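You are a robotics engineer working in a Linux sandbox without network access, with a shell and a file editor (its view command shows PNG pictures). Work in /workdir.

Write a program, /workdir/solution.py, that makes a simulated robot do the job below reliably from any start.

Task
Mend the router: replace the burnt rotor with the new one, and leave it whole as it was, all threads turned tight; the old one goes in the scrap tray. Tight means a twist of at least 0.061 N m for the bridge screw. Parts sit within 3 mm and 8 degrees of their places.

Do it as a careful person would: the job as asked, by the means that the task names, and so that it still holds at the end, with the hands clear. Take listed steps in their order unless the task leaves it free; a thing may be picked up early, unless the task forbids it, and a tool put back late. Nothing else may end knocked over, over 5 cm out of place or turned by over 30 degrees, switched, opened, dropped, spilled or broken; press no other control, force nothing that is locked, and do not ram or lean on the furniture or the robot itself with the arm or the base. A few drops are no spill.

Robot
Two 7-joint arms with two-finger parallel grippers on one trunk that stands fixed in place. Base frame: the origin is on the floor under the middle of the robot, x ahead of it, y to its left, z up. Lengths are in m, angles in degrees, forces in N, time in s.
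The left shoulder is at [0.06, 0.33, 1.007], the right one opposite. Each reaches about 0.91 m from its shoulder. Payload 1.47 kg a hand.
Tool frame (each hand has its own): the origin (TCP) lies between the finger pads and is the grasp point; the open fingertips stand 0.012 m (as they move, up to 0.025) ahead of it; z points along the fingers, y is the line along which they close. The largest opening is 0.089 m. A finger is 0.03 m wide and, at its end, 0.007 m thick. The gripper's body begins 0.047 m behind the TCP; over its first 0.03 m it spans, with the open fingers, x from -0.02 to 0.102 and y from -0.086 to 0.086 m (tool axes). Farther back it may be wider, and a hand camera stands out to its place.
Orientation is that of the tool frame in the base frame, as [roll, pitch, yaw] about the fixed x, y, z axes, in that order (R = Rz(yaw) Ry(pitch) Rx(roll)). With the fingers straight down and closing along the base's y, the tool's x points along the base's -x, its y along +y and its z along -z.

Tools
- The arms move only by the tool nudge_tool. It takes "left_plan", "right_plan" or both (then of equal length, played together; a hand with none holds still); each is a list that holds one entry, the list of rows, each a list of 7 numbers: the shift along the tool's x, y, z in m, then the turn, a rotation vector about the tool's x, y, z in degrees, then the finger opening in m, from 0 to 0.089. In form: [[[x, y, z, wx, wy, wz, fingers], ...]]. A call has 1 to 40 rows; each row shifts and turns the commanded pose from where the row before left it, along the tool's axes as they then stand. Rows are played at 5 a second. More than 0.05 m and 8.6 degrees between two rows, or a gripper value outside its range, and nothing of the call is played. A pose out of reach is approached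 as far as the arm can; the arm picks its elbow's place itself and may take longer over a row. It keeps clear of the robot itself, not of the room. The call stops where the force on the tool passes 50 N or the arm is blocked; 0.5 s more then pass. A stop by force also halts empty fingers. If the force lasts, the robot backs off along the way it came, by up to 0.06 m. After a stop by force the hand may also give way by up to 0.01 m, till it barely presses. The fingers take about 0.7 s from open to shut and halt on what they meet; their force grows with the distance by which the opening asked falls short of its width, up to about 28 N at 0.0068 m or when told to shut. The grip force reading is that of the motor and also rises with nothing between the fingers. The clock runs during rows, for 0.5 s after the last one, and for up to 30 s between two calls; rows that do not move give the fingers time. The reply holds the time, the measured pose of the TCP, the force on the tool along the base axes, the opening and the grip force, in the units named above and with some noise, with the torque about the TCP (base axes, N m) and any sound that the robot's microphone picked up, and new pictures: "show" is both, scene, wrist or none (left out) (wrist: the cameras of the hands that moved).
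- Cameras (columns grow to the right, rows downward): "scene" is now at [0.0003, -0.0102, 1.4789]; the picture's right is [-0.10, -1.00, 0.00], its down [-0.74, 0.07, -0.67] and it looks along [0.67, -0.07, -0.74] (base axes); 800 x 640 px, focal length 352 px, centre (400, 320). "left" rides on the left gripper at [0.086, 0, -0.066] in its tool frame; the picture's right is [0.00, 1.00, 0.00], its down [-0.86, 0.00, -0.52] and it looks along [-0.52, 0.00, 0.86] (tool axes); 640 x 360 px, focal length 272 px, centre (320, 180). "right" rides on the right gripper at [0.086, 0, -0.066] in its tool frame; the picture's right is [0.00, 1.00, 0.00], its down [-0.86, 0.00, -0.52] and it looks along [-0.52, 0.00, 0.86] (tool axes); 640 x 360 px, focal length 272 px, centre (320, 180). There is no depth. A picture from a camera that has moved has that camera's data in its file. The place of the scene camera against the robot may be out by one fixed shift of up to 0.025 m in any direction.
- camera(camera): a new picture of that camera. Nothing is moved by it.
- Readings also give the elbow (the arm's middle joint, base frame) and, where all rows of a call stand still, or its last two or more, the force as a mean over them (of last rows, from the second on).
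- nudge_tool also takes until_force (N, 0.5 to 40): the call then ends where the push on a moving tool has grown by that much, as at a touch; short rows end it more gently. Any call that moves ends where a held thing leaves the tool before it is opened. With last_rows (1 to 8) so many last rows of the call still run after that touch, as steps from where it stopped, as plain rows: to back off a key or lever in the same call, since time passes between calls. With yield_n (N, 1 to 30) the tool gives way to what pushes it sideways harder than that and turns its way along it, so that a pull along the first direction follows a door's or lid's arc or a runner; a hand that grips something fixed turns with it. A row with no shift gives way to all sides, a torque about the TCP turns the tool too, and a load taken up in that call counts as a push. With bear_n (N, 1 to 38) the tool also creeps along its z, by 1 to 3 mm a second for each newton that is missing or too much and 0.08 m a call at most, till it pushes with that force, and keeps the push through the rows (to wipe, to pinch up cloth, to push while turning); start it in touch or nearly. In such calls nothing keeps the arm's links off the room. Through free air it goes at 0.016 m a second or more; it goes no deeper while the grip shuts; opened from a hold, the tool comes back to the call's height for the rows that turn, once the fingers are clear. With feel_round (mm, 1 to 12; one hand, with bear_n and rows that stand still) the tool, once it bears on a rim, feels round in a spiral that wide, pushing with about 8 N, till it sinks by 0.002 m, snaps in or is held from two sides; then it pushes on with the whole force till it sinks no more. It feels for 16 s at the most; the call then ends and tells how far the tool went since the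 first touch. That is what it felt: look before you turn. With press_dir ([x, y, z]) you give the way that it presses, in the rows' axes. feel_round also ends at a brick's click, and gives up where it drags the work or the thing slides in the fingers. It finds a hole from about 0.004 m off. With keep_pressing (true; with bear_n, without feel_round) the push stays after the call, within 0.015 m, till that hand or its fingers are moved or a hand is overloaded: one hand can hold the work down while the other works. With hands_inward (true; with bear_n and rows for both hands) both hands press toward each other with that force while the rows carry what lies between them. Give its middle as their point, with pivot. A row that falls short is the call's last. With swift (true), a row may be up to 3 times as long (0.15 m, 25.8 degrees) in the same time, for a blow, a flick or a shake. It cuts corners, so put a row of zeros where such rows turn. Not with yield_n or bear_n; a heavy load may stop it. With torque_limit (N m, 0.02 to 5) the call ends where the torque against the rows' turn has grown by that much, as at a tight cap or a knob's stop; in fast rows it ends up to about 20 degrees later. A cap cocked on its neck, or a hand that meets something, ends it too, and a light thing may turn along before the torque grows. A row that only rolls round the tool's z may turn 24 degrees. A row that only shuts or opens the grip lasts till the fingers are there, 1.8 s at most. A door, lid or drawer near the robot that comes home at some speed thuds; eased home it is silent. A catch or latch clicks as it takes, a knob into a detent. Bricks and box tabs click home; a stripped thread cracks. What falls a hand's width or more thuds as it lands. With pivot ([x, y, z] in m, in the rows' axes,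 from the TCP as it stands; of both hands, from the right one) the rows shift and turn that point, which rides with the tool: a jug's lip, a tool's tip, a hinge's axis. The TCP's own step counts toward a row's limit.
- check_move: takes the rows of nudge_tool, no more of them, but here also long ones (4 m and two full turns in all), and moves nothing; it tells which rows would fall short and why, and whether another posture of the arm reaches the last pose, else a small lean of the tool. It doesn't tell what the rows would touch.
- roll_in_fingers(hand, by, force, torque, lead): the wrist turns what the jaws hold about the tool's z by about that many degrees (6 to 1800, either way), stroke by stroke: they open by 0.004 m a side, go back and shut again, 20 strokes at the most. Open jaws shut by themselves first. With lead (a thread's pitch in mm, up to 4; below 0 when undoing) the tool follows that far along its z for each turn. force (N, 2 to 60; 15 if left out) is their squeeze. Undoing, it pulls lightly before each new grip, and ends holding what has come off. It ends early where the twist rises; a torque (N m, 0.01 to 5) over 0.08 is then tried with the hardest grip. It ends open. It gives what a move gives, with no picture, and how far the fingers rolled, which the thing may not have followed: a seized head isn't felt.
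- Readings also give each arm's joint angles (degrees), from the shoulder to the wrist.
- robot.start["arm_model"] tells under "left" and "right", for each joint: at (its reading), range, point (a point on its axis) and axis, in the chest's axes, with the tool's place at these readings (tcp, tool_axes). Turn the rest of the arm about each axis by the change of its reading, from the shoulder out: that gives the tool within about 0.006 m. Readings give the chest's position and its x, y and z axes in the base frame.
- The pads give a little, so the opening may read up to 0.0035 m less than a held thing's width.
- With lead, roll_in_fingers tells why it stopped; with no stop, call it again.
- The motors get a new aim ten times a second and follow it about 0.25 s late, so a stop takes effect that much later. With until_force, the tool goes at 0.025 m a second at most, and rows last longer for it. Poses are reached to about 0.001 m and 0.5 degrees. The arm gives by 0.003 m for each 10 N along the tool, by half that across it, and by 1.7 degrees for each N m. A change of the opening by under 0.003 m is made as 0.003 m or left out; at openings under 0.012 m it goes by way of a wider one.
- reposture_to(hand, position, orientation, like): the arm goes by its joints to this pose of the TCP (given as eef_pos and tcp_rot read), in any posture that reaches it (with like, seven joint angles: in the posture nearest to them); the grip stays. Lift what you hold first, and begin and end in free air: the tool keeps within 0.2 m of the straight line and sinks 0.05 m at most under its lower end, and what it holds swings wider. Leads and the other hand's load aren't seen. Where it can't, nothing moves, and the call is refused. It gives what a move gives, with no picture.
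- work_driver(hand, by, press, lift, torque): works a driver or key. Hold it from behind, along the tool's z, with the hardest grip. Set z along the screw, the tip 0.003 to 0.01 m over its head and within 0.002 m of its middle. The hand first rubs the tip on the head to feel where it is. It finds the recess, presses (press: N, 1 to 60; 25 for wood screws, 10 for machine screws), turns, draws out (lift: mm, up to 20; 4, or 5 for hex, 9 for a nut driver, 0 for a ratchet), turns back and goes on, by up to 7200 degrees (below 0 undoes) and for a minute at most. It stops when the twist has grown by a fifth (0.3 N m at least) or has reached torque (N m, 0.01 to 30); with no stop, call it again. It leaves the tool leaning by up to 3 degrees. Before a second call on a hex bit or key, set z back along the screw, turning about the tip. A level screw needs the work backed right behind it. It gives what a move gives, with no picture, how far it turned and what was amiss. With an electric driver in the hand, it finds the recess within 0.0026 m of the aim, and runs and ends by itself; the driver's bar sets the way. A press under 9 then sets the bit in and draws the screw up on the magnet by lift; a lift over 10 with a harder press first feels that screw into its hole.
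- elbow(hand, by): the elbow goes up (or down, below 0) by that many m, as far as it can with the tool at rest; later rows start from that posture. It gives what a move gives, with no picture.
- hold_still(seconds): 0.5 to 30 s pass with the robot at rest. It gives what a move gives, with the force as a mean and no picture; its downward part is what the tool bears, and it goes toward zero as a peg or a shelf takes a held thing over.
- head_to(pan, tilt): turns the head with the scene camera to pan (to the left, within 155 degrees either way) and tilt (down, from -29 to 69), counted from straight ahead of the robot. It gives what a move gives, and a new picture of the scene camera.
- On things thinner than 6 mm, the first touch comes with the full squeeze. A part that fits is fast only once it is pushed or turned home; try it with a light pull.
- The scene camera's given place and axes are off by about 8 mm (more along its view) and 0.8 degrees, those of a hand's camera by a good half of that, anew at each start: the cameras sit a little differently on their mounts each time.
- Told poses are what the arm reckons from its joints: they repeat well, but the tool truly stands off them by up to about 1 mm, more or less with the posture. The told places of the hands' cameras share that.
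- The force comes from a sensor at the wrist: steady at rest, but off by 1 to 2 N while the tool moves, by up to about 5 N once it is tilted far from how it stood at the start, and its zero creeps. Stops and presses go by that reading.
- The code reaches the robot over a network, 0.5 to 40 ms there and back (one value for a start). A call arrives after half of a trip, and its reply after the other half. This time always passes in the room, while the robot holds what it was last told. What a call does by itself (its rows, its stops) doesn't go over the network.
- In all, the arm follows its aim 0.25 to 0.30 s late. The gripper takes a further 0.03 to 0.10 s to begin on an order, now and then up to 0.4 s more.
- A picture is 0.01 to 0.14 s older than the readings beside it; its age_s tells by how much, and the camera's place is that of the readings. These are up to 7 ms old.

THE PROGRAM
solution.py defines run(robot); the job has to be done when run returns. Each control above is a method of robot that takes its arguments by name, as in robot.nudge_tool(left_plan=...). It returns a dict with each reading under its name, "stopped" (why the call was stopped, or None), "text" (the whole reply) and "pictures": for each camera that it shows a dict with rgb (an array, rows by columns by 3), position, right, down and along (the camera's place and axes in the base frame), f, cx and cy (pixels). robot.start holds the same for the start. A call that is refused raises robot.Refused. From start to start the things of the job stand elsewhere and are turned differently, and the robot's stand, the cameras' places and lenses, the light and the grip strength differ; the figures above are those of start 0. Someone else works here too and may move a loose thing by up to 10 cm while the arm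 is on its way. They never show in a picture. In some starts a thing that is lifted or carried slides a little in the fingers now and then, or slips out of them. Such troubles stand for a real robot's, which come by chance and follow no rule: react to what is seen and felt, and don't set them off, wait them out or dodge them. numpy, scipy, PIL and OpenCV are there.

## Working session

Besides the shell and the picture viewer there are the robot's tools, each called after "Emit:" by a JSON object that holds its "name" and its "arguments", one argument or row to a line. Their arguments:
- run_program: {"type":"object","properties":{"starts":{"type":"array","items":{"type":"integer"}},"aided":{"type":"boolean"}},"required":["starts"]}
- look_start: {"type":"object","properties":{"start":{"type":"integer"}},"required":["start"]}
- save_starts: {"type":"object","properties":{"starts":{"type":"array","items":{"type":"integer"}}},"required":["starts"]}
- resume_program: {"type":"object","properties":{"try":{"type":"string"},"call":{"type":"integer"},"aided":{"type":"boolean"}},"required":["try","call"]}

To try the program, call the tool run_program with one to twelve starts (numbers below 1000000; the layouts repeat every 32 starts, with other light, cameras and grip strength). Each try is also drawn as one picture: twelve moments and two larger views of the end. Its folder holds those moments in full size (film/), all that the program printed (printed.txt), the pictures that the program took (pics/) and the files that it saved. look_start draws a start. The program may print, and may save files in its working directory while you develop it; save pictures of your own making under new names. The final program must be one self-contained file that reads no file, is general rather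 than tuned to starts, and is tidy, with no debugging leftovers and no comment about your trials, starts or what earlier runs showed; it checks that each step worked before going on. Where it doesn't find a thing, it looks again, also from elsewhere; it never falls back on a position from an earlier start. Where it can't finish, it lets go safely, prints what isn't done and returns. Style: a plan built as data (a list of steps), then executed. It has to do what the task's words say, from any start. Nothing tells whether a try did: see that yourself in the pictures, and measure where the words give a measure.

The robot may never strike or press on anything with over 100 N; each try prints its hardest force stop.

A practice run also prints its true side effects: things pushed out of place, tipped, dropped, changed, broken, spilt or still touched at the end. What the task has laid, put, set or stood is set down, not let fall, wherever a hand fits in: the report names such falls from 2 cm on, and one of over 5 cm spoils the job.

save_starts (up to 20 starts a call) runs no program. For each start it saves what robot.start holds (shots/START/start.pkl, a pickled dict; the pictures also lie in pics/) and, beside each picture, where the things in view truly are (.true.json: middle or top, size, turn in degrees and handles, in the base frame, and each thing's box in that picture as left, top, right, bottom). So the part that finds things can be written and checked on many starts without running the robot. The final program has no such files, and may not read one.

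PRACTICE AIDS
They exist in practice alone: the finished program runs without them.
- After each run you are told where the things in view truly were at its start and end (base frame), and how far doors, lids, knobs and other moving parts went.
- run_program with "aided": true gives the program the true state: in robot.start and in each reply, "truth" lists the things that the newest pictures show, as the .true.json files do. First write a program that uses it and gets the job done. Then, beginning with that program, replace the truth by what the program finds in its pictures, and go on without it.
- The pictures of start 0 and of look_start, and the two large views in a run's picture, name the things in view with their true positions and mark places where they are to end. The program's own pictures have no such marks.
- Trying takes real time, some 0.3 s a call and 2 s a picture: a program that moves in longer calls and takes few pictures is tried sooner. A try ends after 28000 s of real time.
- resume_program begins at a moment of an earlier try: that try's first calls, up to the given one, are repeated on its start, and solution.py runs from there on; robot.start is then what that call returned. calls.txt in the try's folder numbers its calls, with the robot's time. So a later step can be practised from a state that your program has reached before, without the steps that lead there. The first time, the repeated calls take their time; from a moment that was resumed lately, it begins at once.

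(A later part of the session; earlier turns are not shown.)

```bash
cd /workdir; sed -n 1,360p src/d_job.py
```

```text
# ---------------------------------------------------------------- the job

BENCH = 0.74
SURVEY = [pose((x, y, 1.08), 9, 15)
          for x, y in ((0.42, 0.22), (0.42, -0.08), (0.3, 0.07), (0.55, 0.1), (0.42, 0.45), (0.3, -0.25))]
PLATE = 0.1203       # from the bench to the top of the bridge's plate
HEAD = 0.0047        # from there to the top of a screw that is home
PITCH = 0.0007
SCREW_GAP = 0.013    # the opening that clears a screw's head
SWING = 48           # how far the driver is turned to either side
TIGHT = 0.16         # N m
SUNK = 0.00055       # a tip that lies so much under a screw's top is in its socket's mouth
SENSOR = 0.14        # from the TCP back to the wrist's force sensor
TRIES = 8


class Search:
    """Where a hole may lie, given where it was missed."""

    def __init__(self, spread, tolerance):
        ticks = np.arange(-20, 21) * 0.2 * MM
        self.spots = np.stack(np.meshgrid(ticks, ticks, [0.0], indexing='ij'), -1)[:, :, 0]
        self.odds = (1 + ((self.spots[..., :2] / spread) ** 2).sum(2) / 4) ** -3
        self.tolerance = tolerance
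        self.aim, self.drift = np.zeros(3), np.zeros(3)      # the drift is how far the hand lands off its aim

    def next(self):
        """Where to aim next."""
        chance = cv2.GaussianBlur(self.odds, (0, 0), self.tolerance / (0.4 * MM))
        self.aim = self.spots.reshape(-1, 3)[chance.argmax()] - self.drift
        return self.aim

    def missed(self, spot):
        away = np.linalg.norm(self.spots[..., :2] - spot[:2], axis=2)
        self.odds *= 1 - 0.8 * np.exp(-(away / self.tolerance) ** 4)
        self.drift += 0.4 * ((spot - self.aim) * LEVEL - self.drift)


class Job:
    """What is known of the bench, and the steps. Each step starts from what is known, so it can be tried anew."""

    def __init__(self, robot):
        self.left, self.right = Hand(robot, 'left'), Hand(robot, 'right')
        self.places = {}      # the frame of each thing that rests somewhere
        self.former = {}      # the frame in which a thing rested last, when it has gone from there
        self.traces = {}      # the point near which to look for it
        self.seats = {}       # the frame of each part, and of the driver, when it is in its place
        self.screws = {}      # for each side, the point where its screw enters the bridge
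        self.overview = []

    # ------------------------------------------------------------ the lie of the land

    @property
    def router(self):
        return self.places[BODY]

    def set_router(self, place, parts):
        self.places[BODY] = place
        self.seats.update({part: place @ frame(part.seat * UP) for part in (OLD_ROTOR, NEW_ROTOR, RING, BRIDGE, CAP)})
        self.places.update({part: self.seats[part] for part in parts})

    def on_bench(self, point):
        return point * LEVEL + origin(self.router) * UP

    def hand_for(self, thing):
        return self.right if thing is DRIVER else self.left

    def scenery(self, *without):
        loads = {hand.load: hand.carried for hand in (self.left, self.right) if hand.load}
        return [(thing.shape, place) for thing, place in {**self.places, **loads}.items() if thing not in without]

    def room(self, goal, opening, *without):
        """The gap between a hand at this pose and the things around."""
        balls = hand_balls(opening)
        middles = apply(tool_frame(goal), balls[:, :3] * MM)
        return MM * min((distance(shape, apply(inverse(place), middles) / MM) - balls[:, 3]).min()
                        for shape, place in self.scenery(*without))

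    def free_spot(self, thing, radius):
        """The middle of a circle of bare bench, in easy reach and away from the other things."""
        grid = bench_grid(origin(self.router), 0.3)
        bare = colour_map('bench', self.overview, grid) > 0.35
        space = cv2.distanceTransform(np.pad(bare, 1).astype(np.uint8), cv2.DIST_L2, 5)[1:-1, 1:-1] * CELL
        spots = grid[space > radius + 0.025]
        for shape, place in self.scenery(thing):
            spots = spots[distance(shape, apply(inverse(place), spots + 0.01 * UP) / MM) * MM > radius + 0.045]
        wish = apply(self.router, (0.1, 0.13, 0))
        for spot in spots[np.linalg.norm(spots - wish, axis=1).argsort()][::5]:
            goal = pose(spot + (thing.grip + thing.depth) * UP, yaw_of(self.router))
            if self.left.spare_reach(raised(goal, 0.2)) > 0.01 and self.room(goal, WIDE, thing) > 0.03:
                return spot
        raise Trouble(f'there is no free spot for the {thing.name}')

    def travel(self, hand, goal):
        """Takes the hand over everything to a pose high above the goal."""
        tops = [origin(place)[2] + thing.height for thing, place in self.places.items() if not toppled(place)]
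        clear = max([BENCH + 0.13, *tops]) + hand.hang
        ends = []
        for end in (hand.goal, goal):
            poses = [raised(end, clear + margin - end[2]) for margin in np.linspace(0.04, 0.012, 8)]
            ends.append(next((high for high in poses if hand.spare_reach(high) > 0), hand.within_reach(poses[-1])))
        hand.move(*ends[int(hand.goal[2] > ends[0][2]):], still=2)
        hand.settle()

    def withdraw(self, *hands):
        for hand in hands or (self.left, self.right):
            if not np.allclose(hand.goal, hand.rest):
                hand.move(hand.rise_to(raised(hand.rest, -0.1)), hand.rest)

    # ------------------------------------------------------------ finding things

    def look_round(self, point, *without):
        """Pictures of a point of the bench from four sides."""
        hand, pictures = self.left, []
        self.withdraw(self.right)
        for yaw, lean, back in ((10, 25, 0.08), (100, 0, 0), (190, 0, 0), (280, 20, 0.07)):
            view = hand.within_reach(pose(point + (0.175 + hand.hang) * UP - back * heading(yaw), yaw, lean), 0.01)
            hand.move(hand.rise_to(view), view, still=2)
            pictures.append(hand.look(self.scenery(*without)))
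        return pictures

    def survey(self):
        """Finds the router from afar and then from close by, which also puts the camera's mount right."""
        hand, pictures = self.left, []
        self.places.clear()
        self.withdraw(self.right)
        for view in SURVEY:
            hand.move(view, still=2)
            pictures.append(hand.look())
            place = find(ROUTER, pictures, (0.62, 0.05, BENCH), 0.25) if len(pictures) > 1 else None
            if place is not None:
                break
        else:
            raise Trouble('the router is not to be seen')
        pictures += self.look_round(origin(place))
        place = fit(ROUTER.shape, upright(origin(place), yaw_of(place, 90, 180)), pictures, (10, 10, 5, 0, 0, 5), 20,
                    mount_slack=(4, 4, 4, 0.5, 0.5, 0.5))
        self.set_router(place, (OLD_ROTOR, RING, BRIDGE, CAP))
        for picture in pictures:
            picture.screens.append((ROUTER.shape, place))
        self.overview = pictures
        for thing in (NEW_ROTOR, TRAY, DRIVER):
            self.traces[thing] = origin(place)
            found = find(thing, pictures, origin(place), 0.36, thing.postures[0])
            self.places[thing] = self.locate(thing) if found is None else found
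        rack = origin(self.places[DRIVER])
        self.places[DRIVER] = self.seats[DRIVER] = upright(rack, bearing(origin(place) - self.right.shoulder) - 180)

    def locate(self, thing):
        """Looks for a thing that has gone: where it was, over its seat and on the bench, standing or toppled."""
        earlier = self.overview if thing in self.former else ()
        for shift in [(0, 0), *circle(0.15, 4)]:
            point = self.on_bench(self.traces[thing] + (*shift, 0))
            pictures = self.look_round(point, TRAY)
            guesses = [find(thing, pictures, point, 0.25, posture, earlier) for posture in thing.postures]
            if thing in self.seats:
                stack = [frame(rise * UP) @ self.seats[thing] for rise in np.arange(0, thing.entry + 0.004, 0.002)]
                guesses.append(best_of(thing.shape, stack, pictures, 1))
            guesses = [guess for guess in (*guesses, self.former.get(thing)) if guess is not None]
            askew = [fit(thing.shape, guess, pictures, (3, 3, 3, 6, 6, thing.period / 60)) for guess in guesses]
            scores = [support(thing.shape, place, pictures, 1) - doubt
                      for places, doubt in ((guesses, 0), (askew, 0.04)) for place in places]
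            if max(scores, default=0) > 0.28:
                place = (guesses + askew)[np.argmax(scores)]
                return thing.turned_like(place, self.former.get(thing, place))
        raise Trouble(f'the {thing.name} is not to be seen')

    def lose(self, thing):
        self.former[thing] = self.places.pop(thing)
        self.traces[thing] = origin(self.former[thing])

    def holder(self, thing):
        return next((hand for hand in (self.left, self.right) if hand.load is thing), None)

    def rests(self, thing):
        """Whether a thing is out of the hands; one that has gone is looked for."""
        if thing not in self.places and not self.holder(thing):
            self.places[thing] = self.locate(thing)
        return thing in self.places

    def off_seat(self, thing):
        """How far a resting thing is to the side of its seat, and over it."""
        x, y, z = origin(inverse(self.seats[thing]) @ self.places[thing])
        return np.hypot(x, y), z

    def refind(self, thing):
        """Looks whether a thing still stands on the bench where it was, and notes where it is."""
        last, pictures = self.places[thing], [self.left.look(self.scenery(thing))]
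        ground = upright(self.on_bench(origin(last)), yaw_of(last))
        place = fit(thing.shape, ground, pictures, (10, 10, 0, 0, 0, thing.period / 18))
        if support(thing.shape, place, pictures, 2) < 0.35:
            place = find(thing, pictures, origin(ground), 0.13)
        if place is None:
            self.lose(thing)
            raise Trouble(f'the {thing.name} has gone')
        way = np.linalg.norm(origin(place - last)[:2])
        if way > 0.003 or thing is NEW_ROTOR:
            self.places[thing] = thing.turned_like(place, last)
        if way > 0.012:
            raise Trouble(f'the {thing.name} has moved')

    # ------------------------------------------------------------ taking things

    def grip_pose(self, thing, place, hand, yaw, lean):
        """The pose that has the pads on a thing, with the fingertips over the bench."""
        point, tilt = thing.grip_point(place), np.radians(lean)
        tips = point[2] - (FINGER - thing.depth) * np.cos(tilt) - 0.015 * abs(np.sin(tilt))
        goal = pose_with(thing.depth * UP, point, nearest(yaw, hand.middle_yaw), lean)
        return raised(goal, max(origin(self.router)[2] + 0.002 - tips, 0))

    def way_to_take(self, thing):
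        """The hand, yaw and lean with which to take a thing where it rests."""
        own, place = self.hand_for(thing), self.places[thing]
        stands = [(place, 0), (frame(0.12 * UP) @ place, 0)]      # where it is to be reached, and at what turn
        detours = []                                              # ways after which it has to be laid down again
        if toppled(place):
            top = bearing(place[:3, 2])
            ways = [(own, top, -60), (own, top + 180, 30)]
            detours = list(product((self.left, self.right), (top, top + 180), (0, -15, 15, -30, -45, -60)))
        elif thing is DRIVER:
            ways = [(own, yaw_of(self.seats[DRIVER]), lean) for lean in range(-20, -65, -5)]
            stands += [(self.head(side), SWING * i) for side in BOTH for i in BOTH]
        elif thing not in ROTORS:
            ways = [(own, yaw_of(place), 0), (own, yaw_of(place) + 180, 0)]
        elif self.off_seat(thing)[0] < 0.02:
            ways = [(own, yaw_of(self.router), 0)]
        else:
            turns = sorted(range(-90, 200, 15), key=abs)
            ways = [(own, yaw_of(self.router) + turn, lean) for lean in (0, 12, 24, 36) for turn in turns]

        def merit(way):
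            hand, yaw, lean = way
            goals = [self.grip_pose(thing, stand, hand, yaw + turn, lean) for stand, turn in stands]
            cost = 0.015 * ways.index(way) / len(ways) if way in ways else 0.015 + 1e-4 * abs(lean)
            return hand.ease(goals) + min(self.room(goals[0], thing.width + 0.02, thing), 0.025) - cost

        return max(ways + detours, key=merit)

    def take(self, thing):
        """Gets a thing from wherever it is into its hand, held so that it can be put in, and returns that hand."""
        for _ in range(4):
            hand = self.pick_up(thing) if self.rests(thing) else self.holder(thing)
            if hand is self.hand_for(thing) and thing.leans[0] < hand.upright_lean < thing.leans[1]:
                return hand
            self.put_down(hand)
        raise Trouble(f'there is no good grip on the {thing.name}')

    def pick_up(self, thing):
        hand, *way = self.way_to_take(thing)
        fallen = toppled(self.places[thing])
        width = 2 * thing.radius if fallen and thing.period else thing.width

        def over(height):
            return raised(self.grip_pose(thing, self.places[thing], hand, *way), height)

        self.withdraw(self.left if hand is self.right else self.right)
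        hand.opening = min(width + 0.02, WIDE)
        self.travel(hand, over(0))
        hover = 0.03 + thing.height - thing.grip
        if hand is self.left and not fallen and self.off_seat(thing)[0] > 0.06:
            self.refind(thing)
            hand.move(over(hover + 0.003), still=2)
            self.refind(thing)
            way = self.way_to_take(thing)[1:] if thing.period else way
        hand.move(over(hover), still=2)
        self.grasp(hand, thing, over(0), width)
        self.lift(hand, max(thing.entry + 0.008, 0.05))
        return hand

    def grasp(self, hand, thing, goal, width):
        """Comes down round a thing and shuts the fingers on it; a picture then tells how it looks in the hand."""
        place = self.places[thing]
        self.lose(thing)
        if hand.feel(goal[2] - hand.goal[2], 3, 3 * MM):
            raise Trouble(f'the fingers met something on their way round the {thing.name}')
        if abs(hand.fingers(SHUT) - width) > 0.003:
            raise Trouble(f'the fingers did not get the {thing.name}')
        held = inverse(hand.tool) @ place
        pads = pads_frame(thing, held)
        local = inverse(pads) @ held
        hand.load, hand.held = thing, pads @ upright(origin(local) * UP, nearest(0, yaw_of(local), 90))
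        hand.width, hand.last_lean, hand.heard, hand.close_mount = hand.read('opening'), goal[4], '', hand.mount.copy()
        if hand is self.left:
            picture = hand.look(self.scenery(thing), hand.close_mount)
            fit(thing.shape, hand.carried, [picture], (0,) * 6, mount_slack=(2, 2, 2, 0, 0, 0))

    def lift(self, hand, height):
        """Draws the load up; where it catches, eases it down and tries again a little to the side."""
        thing, start = hand.load, hand.goal
        search, axes = Search((1.2 * MM, 0.4 * MM), 0.8 * MM), upright((0, 0, 0), start[3])
        for _ in range(12):
            if not hand.feel(start[2] + height - hand.goal[2], thing.pull, 3 * MM):
                return
            search.missed(search.aim)
            eased = raised(start, max(hand.goal[2] - start[2] - 0.004, 0))
            hand.move(raised(hand.goal, eased[2] - hand.goal[2]), eased + np.r_[apply(axes, search.next()), 0, 0])
        hand.feel(start[2] - hand.goal[2], 4)
        hand.let_go()
        raise Trouble(f'the {thing.name} does not come free')

    def look_in_hand(self, hand):
        """Follows a load that has slid between the pads, or swivelled there toward the plumb line."""
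        if hand is self.right:
            return
        thing, place, picture = hand.load, hand.carried, hand.look(self.scenery(hand.load), hand.close_mount)
        pads = inverse(hand.held) @ pads_frame(thing, hand.held)
        plumbs, hand.last_lean = np.array([hand.last_lean, hand.goal[4]]) - hand.upright_lean, hand.goal[4]
        swivels = np.arange(min(*plumbs, 0) - 8, max(*plumbs, 0) + 9, 4) if thing in ROTORS else (0,)
        guesses = [moved(place, frame(turn=(0, swivel, 0)) @ frame(slide * MM * UP), pads)
                   for slide in range(-18, 7, 3) for swivel in swivels]
        seen = fit(thing.shape, best_of(thing.shape, guesses, [picture], 1), [picture], (0, 0, 2, 0, 2, 0), 2, pads)
        change = inverse(place @ pads) @ seen @ pads
        better = support(thing.shape, seen, [picture]) > support(thing.shape, place, [picture]) + 0.02
        if better and abs(change[0, 2]) > 0.05:
            hand.held = inverse(hand.tool) @ seen
        elif better and abs(change[2, 3]) > 0.0015:
            hand.held = hand.held @ frame(change[2, 3] * UP)

    # ------------------------------------------------------------ putting things

    def release(self, hand, place):
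        """Lets go of the load, and makes sure by a picture that it stays there."""
        thing = hand.load
        self.places[thing] = place
        hand.let_go()
        hand.move(raised(hand.goal, 0.05), step=0.02, still=2)
        if support(thing.shape, place, [hand.look(self.scenery(thing))], 4 if hand is self.left else 12) < 0.25:
            self.lose(thing)
            raise Trouble(f'the {thing.name} did not stay where it was put')

    def carrying_yaw(self, hand, point):
        """The hand's yaw, along the router's, that stands the load on a point within reach and as it stood at first."""
        def merit(yaw):
            goal = hand.carry_pose(point + (hand.load.entry + 0.03) * UP, yaw)
            as_before = (tool_frame(goal) @ hand.held)[:3, 1] @ seat[:3, 1]
            return hand.ease([goal]) + 1e-3 * as_before

        seat = self.seats[hand.load]
        return max((yaw_of(seat), yaw_of(seat) + 180), key=merit)

    def put_down(self, hand):
        """Stands the load on the bench, or the driver in its rack; what the hand can't stand up, it lays down."""
        if hand is not self.hand_for(hand.load) or not STANDING[0] < hand.upright_lean < STANDING[1]:
            return self.lay_down(hand)
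        if hand.load is DRIVER:
            return self.insert(hand)
        spot = self.free_spot(hand.load, hand.load.radius)
        yaw = self.carrying_yaw(hand, spot)
        self.travel(hand, hand.carry_pose(spot, yaw))
        self.look_in_hand(hand)
        hand.move(hand.carry_pose(spot + 0.025 * UP, yaw))
        if not hand.feel(-0.035, 2.5, 1.5 * MM):
            raise Trouble(f'the {hand.load.name} did not meet the bench')
        self.release(hand, upright(self.on_bench(origin(hand.carried)), yaw_of(hand.carried)))

    def lay_down(self, hand):
        """Lays the load on a free spot, with its top toward the shoulder of the hand that is to stand it up."""
        thing, (yaw, lean) = hand.load, hand.goal[3:]
        spot = self.free_spot(thing, max(thing.radius, thing.height / 2))
        yaw += bearing(self.hand_for(thing).shoulder - spot) - bearing(hand.carried[:3, 2])
```

```bash
cd /workdir; sed -n 361,700p src/d_job.py
```

```text
        middle = apply(hand.held, thing.height / 2 * UP)
        goals = [pose_with(middle, spot + 0.07 * UP, nearest(yaw + turn, hand.middle_yaw), lean)
                 for turn in sorted(range(-180, 180, 20), key=abs)]
        goal = max(goals, key=lambda goal: hand.ease([goal]))
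        self.travel(hand, goal)
        hand.move(goal)
        if not hand.feel(-0.07, 2.5, 2 * MM):
            raise Trouble(f'the {thing.name} did not meet the bench')
        self.traces[thing] = spot
        hand.let_go()
        hand.move(raised(hand.goal, 0.08), step=0.02)

    def set_aside(self, thing):
        if not (self.rests(thing) and self.off_seat(thing)[0] > 0.06):
            self.put_down(self.take(thing))

    def put_in(self, thing):
        if not (self.rests(thing) and np.less(self.off_seat(thing), (0.003, thing.home)).all()):
            self.insert(self.take(thing))

    def insert(self, hand):
        """Feels the way into the load's seat by light touches, pushing harder only where it is guided."""
        thing, point = hand.load, origin(self.seats[hand.load])
        self.travel(hand, hand.goal)
        if thing in ROTORS:
            self.look_in_hand(hand)
        yaw = self.carrying_yaw(hand, point)
        self.travel(hand, hand.carry_pose(point, yaw))
        self.look_in_hand(hand)
        seat, search, height = upright(point, yaw), Search((1.0 * MM, 0.6 * MM), 0.6 * MM), thing.entry + 0.015
        for _ in range(30):
            above = hand.carry_pose(apply(seat, search.next() + height * UP), yaw)
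            hand.move(hand.rise_to(above), above, step=0.02)
            hand.feel(-height - 0.005, 2)
            if 0.003 < hand.offset(seat)[2] < thing.guided:
                hand.feel(-hand.offset(seat)[2] - 0.005, 7)
            if hand.offset(seat)[2] > thing.home:
                self.look_in_hand(hand)
            if hand.offset(seat)[2] < thing.home:
                return self.release(hand, self.seats[thing])
            search.missed(hand.offset(seat))
            height = hand.offset(seat)[2] + 0.003
        if thing in (RING, BRIDGE, CAP):
            self.put_down(hand)
        raise Trouble(f'the {thing.name} does not go in')

    def press_cap(self):
        hand = self.left
        goal = pose(origin(self.seats[CAP]) + (CAP.height + FINGER) * UP, hand.goal[3])
        self.travel(hand, goal)
        hand.fingers(SHUT)
        for force in (25, 38):
            hand.move(raised(goal, 0.02))
            pressed = hand.feel(-0.045, force)
            if 'snap' in hand.heard:
                break
        if hand.position[2] > goal[2] + 0.005 or not (pressed or 'snap' in hand.heard):
            raise Trouble('the cap does not go home')
        hand.move(raised(goal, 0.04))

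    # ------------------------------------------------------------ the scrap tray

    def in_tray(self):
        x, y, z = apply(inverse(self.places[TRAY]) @ self.places[OLD_ROTOR], OLD_ROTOR.height / 2 * UP)
        return abs(x) < 0.06 and abs(y) < 0.035 and z < 0.035 and toppled(self.places[OLD_ROTOR])

    def scrap(self):
        """Stands the burnt rotor's foot in the tray and lowers its head, letting it swivel between the pads."""
        self.rests(TRAY)
        if self.rests(OLD_ROTOR) and self.in_tray():
            return
        hand, flat = self.take(OLD_ROTOR), np.radians(80)
        self.travel(hand, hand.goal)
        self.look_in_hand(hand)
        pads = origin(pads_frame(OLD_ROTOR, hand.held))
        length = np.linalg.norm(origin(hand.held) - pads)

        def laying(way, lean, tilt, foot=0.055):
            """The pose in which the rotor slopes down to the tray's floor, with its foot so far along a way."""
            point = origin(self.places[TRAY]) + (foot - length * np.sin(tilt)) * heading(way)
            return pose_with(pads, point + (0.008 + length * np.cos(tilt)) * UP, nearest(way + 180, hand.middle_yaw), lean)

        def first_pose(way, lean):
            tilt = np.clip(hand.upright_lean - lean, 28, 75)
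            return laying(way, hand.upright_lean - tilt, np.radians(tilt))

        def merit(askew, end, lean):
            way = yaw_of(self.places[TRAY]) + end + askew
            first, last = first_pose(way, lean), laying(way, lean, flat)
            room = min(self.room(goal, 0.032, TRAY, OLD_ROTOR) for goal in (first, last))
            return hand.ease([raised(first, 0.04), last]) + min(room, 0.03) - 4e-4 * abs(askew) - 1e-4 * abs(lean + 28)

        askew, end, lean = max(product(range(-18, 19, 6), (0, 180), range(-56, 1, 14)), key=lambda way: merit(*way))
        way = yaw_of(self.places[TRAY]) + end + askew
        sides = (first_pose(way, lean) + np.r_[0.08 * heading(way + 90 * i), 0, 0] for i in BOTH)
        self.travel(hand, max(sides, key=hand.spare_reach))
        self.refind(TRAY)
        self.travel(hand, first_pose(way, lean))
        hand.move(raised(first_pose(way, lean), 0.035))
        if not hand.feel(-0.05, 3, 1.5 * MM):
            raise Trouble('the burnt rotor did not meet the floor of the tray')
        point = apply(hand.tool, pads) - origin(self.places[TRAY])
        tilt = min(np.arccos(min((point[2] - 0.005) / length, 1)), flat)
        foot, leans = point @ heading(way) + length * np.sin(tilt), np.linspace(hand.goal[4], lean, 36)
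        rows = [hand.row(laying(way, between, angle, np.interp(angle, (0.85, flat), (foot, 0.055))))
                for between, angle in zip(leans, np.linspace(tilt, flat, 36))]
        if hand.play(rows, until_force=12):
            hand.resync()
        self.traces[OLD_ROTOR] = origin(self.places[TRAY])
        hand.let_go(0.008)
        hand.move(raised(hand.goal, 0.08), step=0.02, still=2)
        place = find(OLD_ROTOR, [hand.look(self.scenery(TRAY))], self.traces[OLD_ROTOR], 0.045, OLD_ROTOR.postures[-1])
        self.places[OLD_ROTOR] = self.locate(OLD_ROTOR) if place is None else place
        if not self.in_tray():
            raise Trouble('the burnt rotor does not lie in the tray')

    # ------------------------------------------------------------ the screws, by hand

    def screw_pose(self, side, turn=0, rise=0.5 * MM):
        """The fingers stand off to the outside, clear of the bridge's boss."""
        return pose_with((0.01 * side, 0, FINGER), self.screws[side] + rise * UP, yaw_of(self.router) + turn)

    def reach_screw(self, side, opening):
        hand, above = self.left, self.screw_pose(side, 0, 0.018)
        if np.linalg.norm(hand.position - above[:3]) > 0.1:
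            self.travel(hand, above)
        hand.move(hand.rise_to(above))
        hand.opening = opening
        hand.move(above, still=3)

    def straddle(self, side):
        """Sets the fingertips on the bridge's plate to both sides of a screw, and returns the plate's height."""
        hand = self.left
        self.reach_screw(side, 0.016)
        if not hand.feel(-0.024, 2, 0.7 * MM) or abs(hand.position[2] - self.screw_pose(side, 0, 0)[2]) > 0.0035:
            raise Trouble('the fingertips did not meet the bridge beside its screw')
        plate = hand.position[2] - FINGER
        hand.move(raised(hand.goal, 0.5 * MM))
        if not 0.006 < hand.fingers(SHUT) < 0.0095:
            raise Trouble('the fingers did not get the screw')
        hand.fingers(SCREW_GAP)
        return plate

    def feel_screw(self, side):
        """Finds the plate with the fingertips, and the screw by where the shut fingers pull the hand."""
        hand = self.left
        self.screws[side] = apply(self.router, (side * SCREW_SPAN, 0, PLATE))
        self.screws[side][2] = self.straddle(side)
        normals, offsets = [], []
        for turn in (-30, 30, -30, 30):
            hand.move(self.screw_pose(side, turn))
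            hand.fingers(SHUT)
            normals.append(hand.tool[:2, 1])
            offsets.append(normals[-1] @ apply(hand.tool, (0.01 * side, 0, FINGER))[:2])
            hand.fingers(SCREW_GAP)
        self.screws[side][:2] = np.linalg.lstsq(normals, offsets, rcond=None)[0]
        if len(self.screws) == 2:
            middle = (self.screws[1] + self.screws[-1]) / 2 - PLATE * UP
            yaw = (bearing(self.screws[1] - self.screws[-1]) + yaw_of(self.router)) / 2
            self.set_router(upright(middle, yaw), (OLD_ROTOR, RING, BRIDGE))

    def twirl(self, side, strokes, way):
        """Turns a screw between the fingertips, a sixth of a turn a stroke; going in, they press it down."""
        hand, rise = self.left, (0.5 if way > 0 else 1.3) * MM
        hand.move(self.screw_pose(side, -30 * way, rise))
        rows = []
        for _ in range(strokes):
            rows += [hand.row(hand.goal, SHUT)]
            rows += [hand.row(self.screw_pose(side, turn * way)) for turn in (-10, 10, 30, 30)]
            rows += [hand.row(hand.goal, SCREW_GAP)]
            rows += [hand.row(self.screw_pose(side, turn * way, rise)) for turn in (10, -10, -30, -30)]
        hand.play(rows, swift=True)

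    def thread_holds(self):
        hand, start = self.left, self.left.goal
        if hand.fingers(SHUT) < 0.006:
            raise Trouble('the screw is not between the fingers')
        holds = hand.feel(0.005, 8) or hand.position[2] < start[2] + 0.002
        if holds:
            hand.move(start, step=MM)
        hand.fingers(SCREW_GAP)
        return holds

    def head_gap(self, side):
        """How far a screw's head stands off the bridge, by a touch on its top."""
        self.reach_screw(side, SHUT)
        if not self.left.feel(-0.016, 2, 0.7 * MM):
            raise Trouble('the screw is not in its hole')
        return self.left.position[2] - self.screw_pose(side, 0, HEAD)[2]

    def undo_screw(self, side):
        if self.left.position[2] > self.screw_pose(side)[2] + 0.003:
            self.straddle(side)
        for strokes in (40, 8, 8):
            self.twirl(side, strokes, 1)
            if not self.thread_holds():
                return
        raise Trouble('the screw does not come out')

    def run_screw_in(self, side):
        for _ in range(3):
            gap = self.head_gap(side)
            if gap < 0.0004:
                return
            self.straddle(side)
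            self.twirl(side, min(round(6 * gap / PITCH) + 3, 44), -1)
        raise Trouble('the screw does not go in')

    # ------------------------------------------------------------ the screws, with the driver

    def head(self, side):
        """The frame on top of a screw's head, with the yaw of the hand that holds the driver."""
        return upright(self.screws[side] + HEAD * UP, yaw_of(self.seats[DRIVER]))

    def peck(self, head, spot):
        """Presses the driver's tip on a spot of a screw's head; returns where it rests, and the force before."""
        hand = self.right
        above = hand.carry_pose(apply(head, spot), yaw_of(head) + SWING)
        hand.move(hand.rise_to(above), above, step=0.01, still=3)
        unloaded = hand.read('mean force')
        if not hand.feel(-spot[2] - 0.008, 2, 0.7 * MM):
            raise Trouble('the driver did not meet the screw')
        hand.move(raised(hand.goal, -1.5 * MM))
        return hand.offset(head), unloaded

    def twist(self):
        """The twist on the driver. Taken about the line from its tip to the wrist's sensor, it is free of side loads."""
        hand = self.right
        tip, sensor = origin(hand.carried), apply(hand.tool, -SENSOR * UP)
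        torque = hand.read('torque') + np.cross(hand.position - tip, hand.read('force'))
        return torque @ (sensor - tip) / (sensor - tip)[2]

    def stroke(self, head, unloaded):
        """Turns the driver in the socket's mouth, where it drops in and takes the screw along; tells if that is tight."""
        hand, spot = self.right, origin(self.right.carried)
        for turn in range(SWING - 6, -SWING - 1, -6):
            push = hand.read('force') - unloaded
            spot = np.r_[spot[:2] + 0.25 * MM * push[:2], origin(hand.carried)[2] - 1.8 * MM]
            hand.move(hand.carry_pose(spot, yaw_of(head) + turn), still=5)
            tight = self.twist() > TIGHT
            if tight:
                break
        hand.move(hand.carry_pose(spot + 1.8 * MM * UP, yaw_of(head) + turn + 6))
        return tight

    def tighten(self, side):
        """Pecks at the screw's head till the tip sinks into the socket's mouth, and turns it there."""
        hand, head = self.take(DRIVER), self.head(side)
        search = Search((1.1 * MM, 1.1 * MM), 0.75 * MM)
        self.travel(hand, hand.carry_pose(origin(head), yaw_of(head) + SWING))
        low, high = sorted((self.peck(head, (0, 0.002 * i, 0.02))[0] for i in BOTH), key=lambda tip: tip[2])
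        if SUNK < high[2] - low[2] < 0.0033:
            head = head @ frame(low * LEVEL)
        tops = [high[2]]
        for _ in range(30):
            top = max(tops[-3:])
            tip, unloaded = self.peck(head, search.next() + (top + 0.003) * UP)
            if tip[2] > top - SUNK:
                tops.append(tip[2])
            elif self.stroke(head, unloaded):
                self.screws[-side] += apply(head, tip * LEVEL) - origin(self.head(side))
                return hand.move(raised(hand.goal, 0.015), step=0.003)
            elif -0.0035 < hand.offset(head)[2] - top < -0.002:
                continue
            search.missed(tip)
        raise Trouble('the screw does not get tight')

    # ------------------------------------------------------------ troubles

    def back_off(self):
        """Notes a load that has gone, opens fingers that carry nothing, and lifts the hands clear."""
        for hand in (self.left, self.right):
            if np.allclose(hand.goal, hand.rest):
                continue
            if hand.load:
                with suppress(Trouble):
                    hand.fingers(SHUT)
                self.traces[hand.load] = origin(hand.carried)
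            if hand.opening == SHUT and not (hand.load and hand.gripping):
                hand.let_go(0.008)
            if hand.spare_reach(raised(hand.goal, 0.04)) > 0:
                hand.feel(0.04, 10, 4 * MM)

    def give_up(self):
        """Puts down what the hands hold and takes them away."""
        for hand in (self.left, self.right):
            if hand.load:
                self.put_down(hand)
        self.withdraw()


PLAN = [
    ('find the router and the things round it', Job.survey),
    ('set the cap aside', Job.set_aside, CAP),
    ('find the first screw', Job.feel_screw, 1),
    ('undo the first screw', Job.undo_screw, 1),
    ('find the second screw', Job.feel_screw, -1),
    ('undo the second screw', Job.undo_screw, -1),
    ('set the bridge aside', Job.set_aside, BRIDGE),
    ('set the brush ring aside', Job.set_aside, RING),
    ('lay the burnt rotor in the scrap tray', Job.scrap),
    ('put the new rotor in', Job.put_in, NEW_ROTOR),
    ('put the brush ring on', Job.put_in, RING),
    ('put the bridge on', Job.put_in, BRIDGE),
    ('run the first screw in', Job.run_screw_in, 1),
    ('run the second screw in', Job.run_screw_in, -1),
    ('tighten the first screw', Job.tighten, 1),
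    ('tighten the second screw', Job.tighten, -1),
    ('put the driver back', Job.put_in, DRIVER),
    ('put the cap on', Job.put_in, CAP),
    ('press the cap home', Job.press_cap),
    ('take the hands away', Job.withdraw),
]


def attempt(job, step, *arguments):
    """Tries a step till it works; returns None then, or else the last trouble."""
    for _ in range(TRIES):
        try:
            step(job, *arguments)
            return None
        except Trouble as error:
            trouble = error
        with suppress(Trouble):
            job.back_off()
    return trouble


def run(robot):
    job = Job(robot)
    for number, (name, *step) in enumerate(PLAN):
        trouble = attempt(job, *step)
        if trouble:
            attempt(job, Job.give_up)
            print(f'Could not {name}: {trouble}.')
            print('Not done:', '; '.join(entry[0] for entry in PLAN[number:]))
            return
    print('The router is mended.')
```

```bash
cd /workdir; cat src/b_vision.py; cat harness.py lg.py x7.py
```

```text
# ---------------------------------------------------------------- seeing

def hidden(shape, points, eye, skin=0.2):
    """Which points the shape hides from the eye, all in the shape's frame."""
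    rays = eye - points + 1e-9
    out = np.zeros(len(points), bool)
    for corner, x, y, half_x, half_y, bottom, top in shape:
        if top > bottom:
            starts = points - (x, y, (bottom + top) / 2)
            half = np.array([half_x, half_y, (top - bottom) / 2]) - skin
            near, far = np.sort([(-half - starts) / rays, (half - starts) / rays], axis=0)
            near, far = np.maximum(near.max(1), 0), far.min(1)
            hit = near < far
            probes = starts[hit, :2] + np.linspace(near[hit], far[hit], 12)[..., None] * rays[hit, :2]
            beyond = np.maximum(np.abs(probes) - (half_x - corner, half_y - corner), 0)
            out[hit] |= np.linalg.norm(beyond, axis=2).min(0) < corner - skin
    return out


def outline(shape, eye, gap=1.5):
    """Points and tangents of the shape's edges that the eye sees, in the shape's frame."""
    angles = (np.arange(65) + 0.5) * np.pi / 32
    normals = np.c_[np.cos(angles), np.sin(angles)]
    lines = []
    for corner, x, y, half_x, half_y, bottom, top in shape:
        rim = (x, y) + np.sign(normals) * (half_x - corner, half_y - corner) + corner * normals
        front = ((eye[:2] - rim) * normals).sum(1) > 0
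        sides = ((rim[1:] + rim[:-1]) / 2)[front[1:] != front[:-1]]
        run = np.r_[0, np.linalg.norm(np.diff(rim, axis=0), axis=1).cumsum()]
        marks = np.linspace(0, run[-1], max(16, int(run[-1] / gap)))
        rim = np.c_[np.interp(marks, run, rim[:, 0]), np.interp(marks, run, rim[:, 1])]
        lines += [np.c_[rim, np.full(len(rim), z)] for z in {bottom, top}]
        lines += [np.linspace((*side, bottom), (*side, top), int((top - bottom) / gap) + 1) for side in sides]
    points = np.vstack([(line[1:] + line[:-1]) / 2 for line in lines])
    tangents = np.vstack([line[1:] - line[:-1] for line in lines])
    seen = ~hidden(shape, points, eye)
    return points[seen], tangents[seen]


def sample(image, pixels):
    """The image's channels at the pixels; NaN outside it."""
    spots = pixels.reshape(-1, 2)[:, ::-1].T
    channels = [map_coordinates(image[..., c], spots, order=1, cval=np.nan) for c in range(image.shape[2])]
    return np.stack(channels, -1).reshape(*pixels.shape[:-1], image.shape[2])


class Picture:
    """A hand camera's picture. The mount is the camera's true frame in its told one, shared by its pictures."""

    def __init__(self, shot, mount, screens):
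        self.rgb, self.mount, self.screens = shot['rgb'], mount, screens
        self.told = frame(shot['position'])
        self.told[:3, :3] = Rotation.from_matrix(np.array([shot['right'], shot['down'], shot['along']]).T).as_matrix()
        self.focal, self.middle = shot['f'], np.array([shot['cx'], shot['cy']]) - 0.5
        rgb = self.rgb.astype(np.float32)
        self.smooth = cv2.GaussianBlur(np.sqrt(rgb + 4), (0, 0), 0.7)
        dx, dy = (cv2.Sobel(cv2.GaussianBlur(self.smooth, (0, 0), 0.8), -1, *order) / 8 for order in ((1, 0), (0, 1)))
        xx, yy, xy = (dx * dx).sum(2), (dy * dy).sum(2), (dx * dy).sum(2)
        self.grain = np.dstack([xx - yy, 2 * xy]) / (xx + yy + 0.06)[..., None]
        red, green, blue = cv2.split(np.log(cv2.GaussianBlur(rgb, (0, 0), 0.8) + 6))
        tint = np.dstack([red - green, blue - green, green])
        bench = (tint[..., 0] < -0.1) & (np.abs(tint[..., 1] + 0.15) < 0.25)
        self.tint = tint - (np.median(tint[bench], 0) if bench.any() else (-0.2, -0.15, 5))

    @property
    def eye(self):
        return origin(self.told @ self.mount)

    def project(self, points, mount=None):
        local = apply(inverse(self.told @ (self.mount if mount is None else mount)), points)
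        return local[:, :2] / np.maximum(local[:, 2:], MM) * self.focal + self.middle

    def shows(self, points):
        """Which points lie in the picture and behind nothing that is known."""
        pixels = self.project(points)
        shown = ((pixels > 3) & (pixels < np.array(self.rgb.shape[1::-1]) - 4)).all(1)
        for shape, place in self.screens:
            local = inverse(place)
            shown[shown] = ~hidden(shape, apply(local, points[shown]) / MM, apply(local, self.eye) / MM)
        return shown

    def likeness(self, colour, points):
        """How well the points' pixels have the colour, from 0 to 1; NaN where they are not shown."""
        middle, spread = COLOURS[colour]
        off = (((sample(self.tint, self.project(points)) - middle) / spread) ** 2).sum(1)
        return np.where(self.shows(points), np.exp(-off ** 2 / 8), np.nan)

    def contour(self, shape, place):
        """The shape's visible edge points (m, in its frame), with their pixels and normals."""
        points, tangents = outline(shape, apply(inverse(place), self.eye) / MM)
        shown = self.shows(apply(place, points * MM))
        points, tangents = points[shown] * MM, tangents[shown] * MM
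        pixels = self.project(apply(place, points))
        along = self.project(apply(place, points + 0.1 * tangents)) - pixels
        return points, pixels, along[:, ::-1] * (1, -1) / (np.linalg.norm(along, axis=1, keepdims=True) + 1e-9)

    def best_shift(self, pixels, normals, reach):
        """The shift of a contour that lays it best on the picture's edges, and the support that it has there."""
        shifts = np.array(list(product(range(-reach, reach + 1), repeat=2)))
        stride = len(pixels) // 400 + 1
        spots = np.round(pixels[::stride]).astype(int) + shifts[:, None]
        spots = np.clip(spots, 0, np.array(self.rgb.shape[1::-1]) - 1)
        nx, ny = normals[::stride].T
        support = np.einsum('spc,pc->s', self.grain[spots[..., 1], spots[..., 0]], np.c_[nx * nx - ny * ny, 2 * nx * ny])
        return shifts[support.argmax()], support.max() * stride

    def nearest_edges(self, pixels, normals, reach):
        """For each contour pixel the edge next to it along its normal, and a weight for that edge's strength."""
        steps = np.arange(-reach - 1, reach + 1.1, 0.5)
        profile = sample(self.smooth, pixels[:, None] + steps[:, None] * normals[:, None])
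        slope = np.nan_to_num(np.linalg.norm(profile[:, 2:] - profile[:, :-2], axis=2))
        steps, before, top, after = steps[2:-2], slope[:, :-2], slope[:, 1:-1], slope[:, 2:]
        peaks = np.where((top > before) & (top >= after), top, 0)
        best = np.arange(len(peaks)), (np.sqrt(peaks) * np.exp(-(steps / reach) ** 2)).argmax(1)
        offset = steps[best[1]] + 0.25 * (after - before)[best] / np.maximum((2 * top - before - after)[best], 1e-6)
        return pixels + np.clip(offset, -reach, reach)[:, None] * normals, np.clip(peaks[best] / 0.6 - 0.3, 0, 1)


def support(shape, place, pictures, reach=0):
    """The share of the shape's visible contour that lies on edges of the pictures."""
    contours = [(picture, *picture.contour(shape, place)[1:]) for picture in pictures]
    found = sum(picture.best_shift(pixels, normals, reach)[1] for picture, pixels, normals in contours)
    return found / (sum(len(pixels) for _, pixels, _ in contours) + 30)


def fit(shape, place, pictures, slack, reach=8, about=SAME, mount_slack=(0,) * 6):
    """Lays a shape's contour on the pictures' edges and returns its frame.

    slack is how far it may be off along (mm) and round (degrees) the axes of the frame about, which rides with it.
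    With mount_slack the camera's mount is put right, too.
    """
    slack = np.r_[slack, mount_slack]
    mount, first_mount = pictures[0].mount, pictures[0].mount.copy()
    free = np.eye(12)[slack > 0] * slack

    def frames(change):
        x = change @ free
        return moved(place, frame(x[:3] * MM, x[3:6]), about), first_mount @ frame(x[6:9] * MM, x[9:])

    def misses(change):
        laid, mounted = frames(change)
        return np.concatenate([((picture.project(apply(laid, points), mounted) - edges) * normals).sum(1) * weights
                               for picture, points, normals, edges, weights in matches])

    change = np.zeros(len(free))
    for wide, narrow in ((reach, 4), (reach // 2, 3), (0, 3), (0, 2), (0, 2)):
        matches = []
        for picture in pictures:
            points, pixels, normals = picture.contour(shape, frames(change)[0])
            shift = picture.best_shift(pixels, normals, wide)[0]
            matches.append((picture, points, normals, *picture.nearest_edges(pixels + shift, normals, narrow)))
        miss = misses(change)
        slopes = np.array([(misses(change + 1e-3 * unit) - miss) / 1e-3 for unit in np.eye(len(free))]).T
        step = np.zeros(len(free))
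        for scale in (wide + narrow, narrow, *[narrow / 5] * 5):
            weighted = slopes.T * 0.5 / (1 + ((miss + slopes @ step) / scale) ** 2)
            step = -np.linalg.solve(weighted @ slopes + np.eye(len(free)), weighted @ miss + change)
        change = change + step
        mount[:] = frames(change)[1]
    return frames(change)[0]


def best_of(shape, guesses, pictures, reach):
    return max(guesses, key=lambda place: support(shape, place, pictures, reach))


CELL = 0.004


def colour_map(colour, pictures, grid):
    """How well the pictures agree on a colour at each point of a grid."""
    seen = np.array([picture.likeness(colour, grid.reshape(-1, 3)) for picture in pictures])
    return (np.nansum(seen, 0) / (np.isfinite(seen).sum(0) + 0.3)).reshape(grid.shape[:2])


def bench_grid(middle, half):
    ticks = np.arange(-half, half, CELL)
    return np.stack(np.meshgrid(ticks, ticks, [0.0], indexing='ij'), -1)[:, :, 0] + middle


def find(thing, pictures, middle, half, posture=SAME, earlier=()):
    """The frame of a thing that rests within half of middle, by its colours and then its edges; or None.

    With earlier pictures, it is looked for only where these show bare bench or the tray.
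    """
    grid, layers = bench_grid(middle, half + 0.1), {}
    yaws = np.arange(0, 360 if toppled(posture) else thing.period or 1, 7.5)
    scores = np.zeros((len(yaws), *grid.shape[:2]))
    for colour, weight, height, spots in thing.marks:
        for point in apply(posture, [(x * MM, y * MM, height * MM) for x, y in spots]):
            layer = colour, round(point[2], 3)
            if layer not in layers:
                layers[layer] = colour_map(colour, pictures, grid + point * UP)
            for score, yaw in zip(scores, yaws):
                cells = np.round(apply(upright((0, 0, 0), yaw), point)[:2] / CELL).astype(int)
                score += weight / len(spots) * np.roll(layers[layer], -cells, (0, 1))
    best = scores.max(0) / sum(max(mark[1], 0) for mark in thing.marks)
    best[np.abs(grid - middle).max(2) > half] = 0
    if earlier:
        best[colour_map('bench', earlier, grid) + colour_map('red', earlier, grid) < 0.25] = 0
    peaks = np.argwhere((best == maximum_filter(best, 9)) & (best > max(0.25, 0.6 * best.max())))
    found = []
    for i, j in sorted(peaks, key=lambda cell: -best[tuple(cell)])[:4]:
        likely = yaws[scores[:, i, j] > 0.6 * scores[:, i, j].max()]
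        guess = best_of(thing.shape, [upright(grid[i, j], yaw) @ posture for yaw in likely], pictures, 8)
        place = fit(thing.shape, guess, pictures, (10, 10, 0, 0, 0, 10), about=inverse(posture))
        found.append((best[i, j], support(thing.shape, place, pictures, 4), place))
    found = [entry for entry in found if entry[1] > 0.2]
    return max(found, key=lambda entry: entry[0] * entry[1])[2] if found else None




# ======================================================================= development harness
import sys, pickle as _pk, base64 as _b64, traceback as _tb, time as _time
np.set_printoptions(precision=4, suppress=True, linewidth=200)
class _D: calls=0; pics=0; step=0; truth={}; t=0; log=None; job=None
def _log(*a):
    print(*a, file=_D.log); _D.log.flush()
def _six(F): return '[%s | %s]' % (' '.join('%.2f'%v for v in F[:3,3]*1e3), ' '.join('%.2f'%v for v in Rotation.from_matrix(F[:3,:3]).as_rotvec(degrees=True)))
def _truth(reply):
    seen={}
    for t in reply.get('truth') or []:
        if 'centre' not in t: continue
        seen.setdefault(t['name'],[]).append((*t['centre'],t['yaw'],t['tilt']))
    for n,v in seen.items():
        if _D.truth.get(n)!=v and n!='leaflet': _log('        T',n,v)
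        _D.truth[n]=v
class _Robot:
    def __init__(s, robot): s._r=robot; s.start=robot.start; s.Refused=robot.Refused
    def __getattr__(s, name):
        f=getattr(s._r,name)
        def call(**kw):
            r=_D.reply=f(**kw); _D.calls+=1; _D.t=r.get('time_s',_D.t)
            side='left' if 'left_plan' in kw or kw.get('camera')=='left' or kw.get('hand')=='left' else 'right'
            if name=='nudge_tool':
                h=getattr(_D.job,side); g=lambda k:np.array(r[f'{side}_{k}']); rows=kw[side+'_plan'][0]
                who=[f.name for f in _tb.extract_stack()[:-1] if f.name not in('run','play','call','_dev_run','<module>','wrapped')][-2:]
                tool=frame(g('eef_pos'), Rotation.from_euler('xyz', g('tcp_rot'), True).as_rotvec(True))
                _log('%4d %6.1f %-24s %s n%-2d'%(_D.calls,_D.t,'.'.join(who),side[0],len(rows)),g('eef_pos'),'y%.0f l%.0f'%tuple(h.goal[3:]),'e',np.round((g('eef_pos')-h.goal[:3])*1e3,1),
                     'F',g('force'),'T',g('torque'),'g',g('opening'),'E%s'%np.round(g('elbow'),2) if len(rows)>15 and who[-1]=='move' else '',r.get('heard',''),(r['stopped'] or '')[14:70])
            _truth(r); return r
        return call
_look=Hand.look
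def _dev_look(self,*a,**k):
    p=_look(self,*a,**k); _D.pics+=1; name='p%02d_%03d.pkl'%(_D.step,_D.pics); p.name=name
    _pk.dump(dict(_D.reply['pictures'][self.side],tool=self.tool,mount=self.mount.copy(),screens=p.screens,truth=_D.reply.get('truth'),opening=self.read('opening'),held=self.held if self.load else None,load=self.load and self.load.name,close=self.close_mount.copy()),open(name,'wb'))
    _log('     picture',name); return p
Hand.look=_dev_look
_find=find
def find(thing,pictures,*a,**k):
    t0=_time.process_time(); r=_find(thing,pictures,*a,**k)
    _log('     find',thing.name,None if r is None else (_six(r),'support %.2f'%_support(thing.shape,r,pictures,2)),'%.1fs'%(_time.process_time()-t0)); return r
_lih=Job.look_in_hand
def _dev_lih(self,hand):
    before=hand.held.copy(); _D.fit=None; _lih(self,hand); g=frame(hand.load.grip*UP)
    if _D.fit is not None: _log('     HELD',hand.load.name,'change',_six(inverse(hand.tool@before@g)@_D.fit@g),'' if np.allclose(before,hand.held) else 'TAKEN')
_fit=fit
def fit(*a,**k):
    _D.fit=_fit(*a,**k); return _D.fit
_support=support
def support(*a,**k):
    r=_support(*a,**k); who=sys._getframe(1).f_code.co_name
    if who in('release','locate','look_in_hand'): _log('     support',who,'%.2f'%r,_six(a[1]) if who=='locate' else '')
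    return r
_gap=Job.head_gap
def _dev_gap(self,side):
    r=_gap(self,side); _log('     GAP %.2f'%(r*1e3)); return r
Job.head_gap=_dev_gap
_lift=Job.lift
_D.lifts={}
def _dev_lift(self,hand,height):
    name=hand.load.name; n=_D.lifts[name]=_D.lifts.get(name,0)+1
    _log('     GRASP',name,_six(hand.held),'mount',_six(inverse(hand.mount)@hand.close_mount))
    h=_DROPS.pop(_D.step,None)
    _lift(self,hand,height)
    if h:
        hand.move(hand.within_reach(raised(hand.goal,h*MM-height)),step=0.02)
        _log('     INJECTED DROP'); print('injected',name,'step',_D.step,'h',h)
        hand.play([hand.row(hand.goal,min(hand.read('opening')+0.012,WIDE)) for _ in range(4)]+[hand.row(hand.goal,SHUT) for _ in range(6)])
Job.lift=_dev_lift
Job.look_in_hand=_dev_lih
_missed=Search.missed
def _dev_missed(self,spot): _log('     MISSED',np.round(spot*1e3,2)); _missed(self,spot)
Search.missed=_dev_missed
_twist=Job.twist
def _dev_twist(self):
    r=_twist(self); _log('     TWIST %.3f'%r); return r
Job.twist=_dev_twist
_THINGS={t.name:t for t in globals().values() if isinstance(t,Thing)}
class _P(_pk.Pickler):
    def persistent_id(s,o):
        if isinstance(o,Thing): return 'T'+o.name
        if isinstance(o,_Robot): return 'R'
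        if isinstance(o,dict) and 'left_eef_pos' in o: return 'S'
def _save(job,name):
    def flat(o): return {k:v for k,v in o.__dict__.items()}
    st={k:v for k,v in job.__dict__.items() if k not in('left','right','overview')}
    st['_hands']={s:flat(getattr(job,s)) for s in('left','right')}
    st['_over']=[(cv2.imencode('.jpg',p.rgb,[1,92])[1].tobytes(),p.told,p.focal,p.middle,p.screens) for p in job.overview]
    st['_calls']=_D.calls
    _P(open(name,'wb')).dump(st)
def _restore(job,robot,blob):
    import io
    class U(_pk.Unpickler):
        def persistent_load(s,i): return robot if i=='R' else robot.start if i=='S' else _THINGS[i[1:]]
    st=U(io.BytesIO(_b64.b64decode(blob))).load()
    for s,d in st.pop('_hands').items(): getattr(job,s).__dict__.update(d)
    job.overview[:]=[Picture(dict(rgb=cv2.imdecode(np.frombuffer(b,np.uint8),1),position=T[:3,3],right=T[:3,0],down=T[:3,1],along=T[:3,2],f=f,cx=m[0]+.5,cy=m[1]+.5),job.left.mount,sc) for b,T,f,m,sc in st.pop('_over')]
    _D.calls=st.pop('_calls'); job.__dict__.update(st)
def _wrap(number,name,step):
    def wrapped(job,*a):
        _D.step=number
        if not hasattr(_D,'done%d'%number): _save(job,'s%02d.pk'%number); setattr(_D,'done%d'%number,1)
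        _log('=== %d %s (call %d, t %.0f)'%(number,name,_D.calls,_D.t))
        try: return step(job,*a)
        except Exception as e:
            _log('!!!',repr(e) if isinstance(e,Trouble) else _tb.format_exc()); print('! %d t%.0f'%(number,_D.t),str(e)[:70]); raise
    return wrapped
_run=run
_init=Job.__init__
def _dev_init(self,robot):
    _D.job=self; _init(self,robot)
    if _RESUME: _restore(self,robot,_RESUME)
Job.__init__=_dev_init
def run(robot):
    _D.log=open('log.txt','w'); _truth(robot.start)
    if _AUTO:
        rng=np.random.default_rng(int(robot.start['pictures']['scene']['rgb'][::7,::7].sum())+_AUTO[0])
        for st in rng.choice(_AUTO[2],_AUTO[1],replace=False): _DROPS[int(st)]=int(rng.uniform(*{1:(55,110),6:(30,80),7:(35,90),8:(80,140)}.get(st,(50,160))))
    PLAN[:]=[(name,_wrap(i,name,step),*a) for i,(name,step,*a) in enumerate(PLAN)][_FIRST:_LAST]
    try: _run(_Robot(robot))
    except Exception: print('CRASH',_tb.format_exc()[-400:])
    print('end: t',_D.t,'calls',_D.calls,'pictures',_D.pics)
import sys,re,glob
d=sorted(glob.glob(f'/workdir/runs/{sys.argv[1]}*'))[0] if not sys.argv[1].startswith('runs') else sys.argv[1]
steps=[int(x) for x in sys.argv[2].split(',')] if len(sys.argv)>2 and sys.argv[2]!='all' else None
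lim=int(sys.argv[3]) if len(sys.argv)>3 else 10**6
cur=None;n=0
for l in open(d+'/log.txt'):
    if l.startswith('==='): cur=int(l.split()[1]); n=0
    if steps is None or cur in steps:
        if l.startswith(('  File','    ~','    try','    raise','Traceback','!!! Trace','    self.','    hand.','    return')) or '^^' in l or not l.strip(): continue
        l=re.sub(r' +',' ',l.rstrip()).replace('[ ','[').replace(' ]',']')
        l=re.sub(r'\[(-?0\.\d+) (-?0\.\d*) (-?[01]\.\d*)\] y',lambda m:'%.1f %.1f %.1f y'%tuple(1e3*float(x) for x in m.groups()),l)
        l=re.sub(r'\(left hand\): |\(right hand\): ','',l); l=re.sub(r'the force on the tool changed.*','TOUCH',l)
        if '-T' not in sys.argv: l=re.sub(r' T \[[^\]]*\] g',' g',l)
        n+=1
        if n<=lim: print(l[:190])
from dv2 import *
ims=[]
for f in sys.argv[1:]:
    f=glob.glob('runs/'+f+'*')[0]
    p=load(f); im=p.rgb[...,::-1].copy(); cv2.putText(im,f[5:],(3,12),0,0.5,(0,255,255),1); ims.append(im)
sheet(ims,2 if len(ims)<5 else 3)
```

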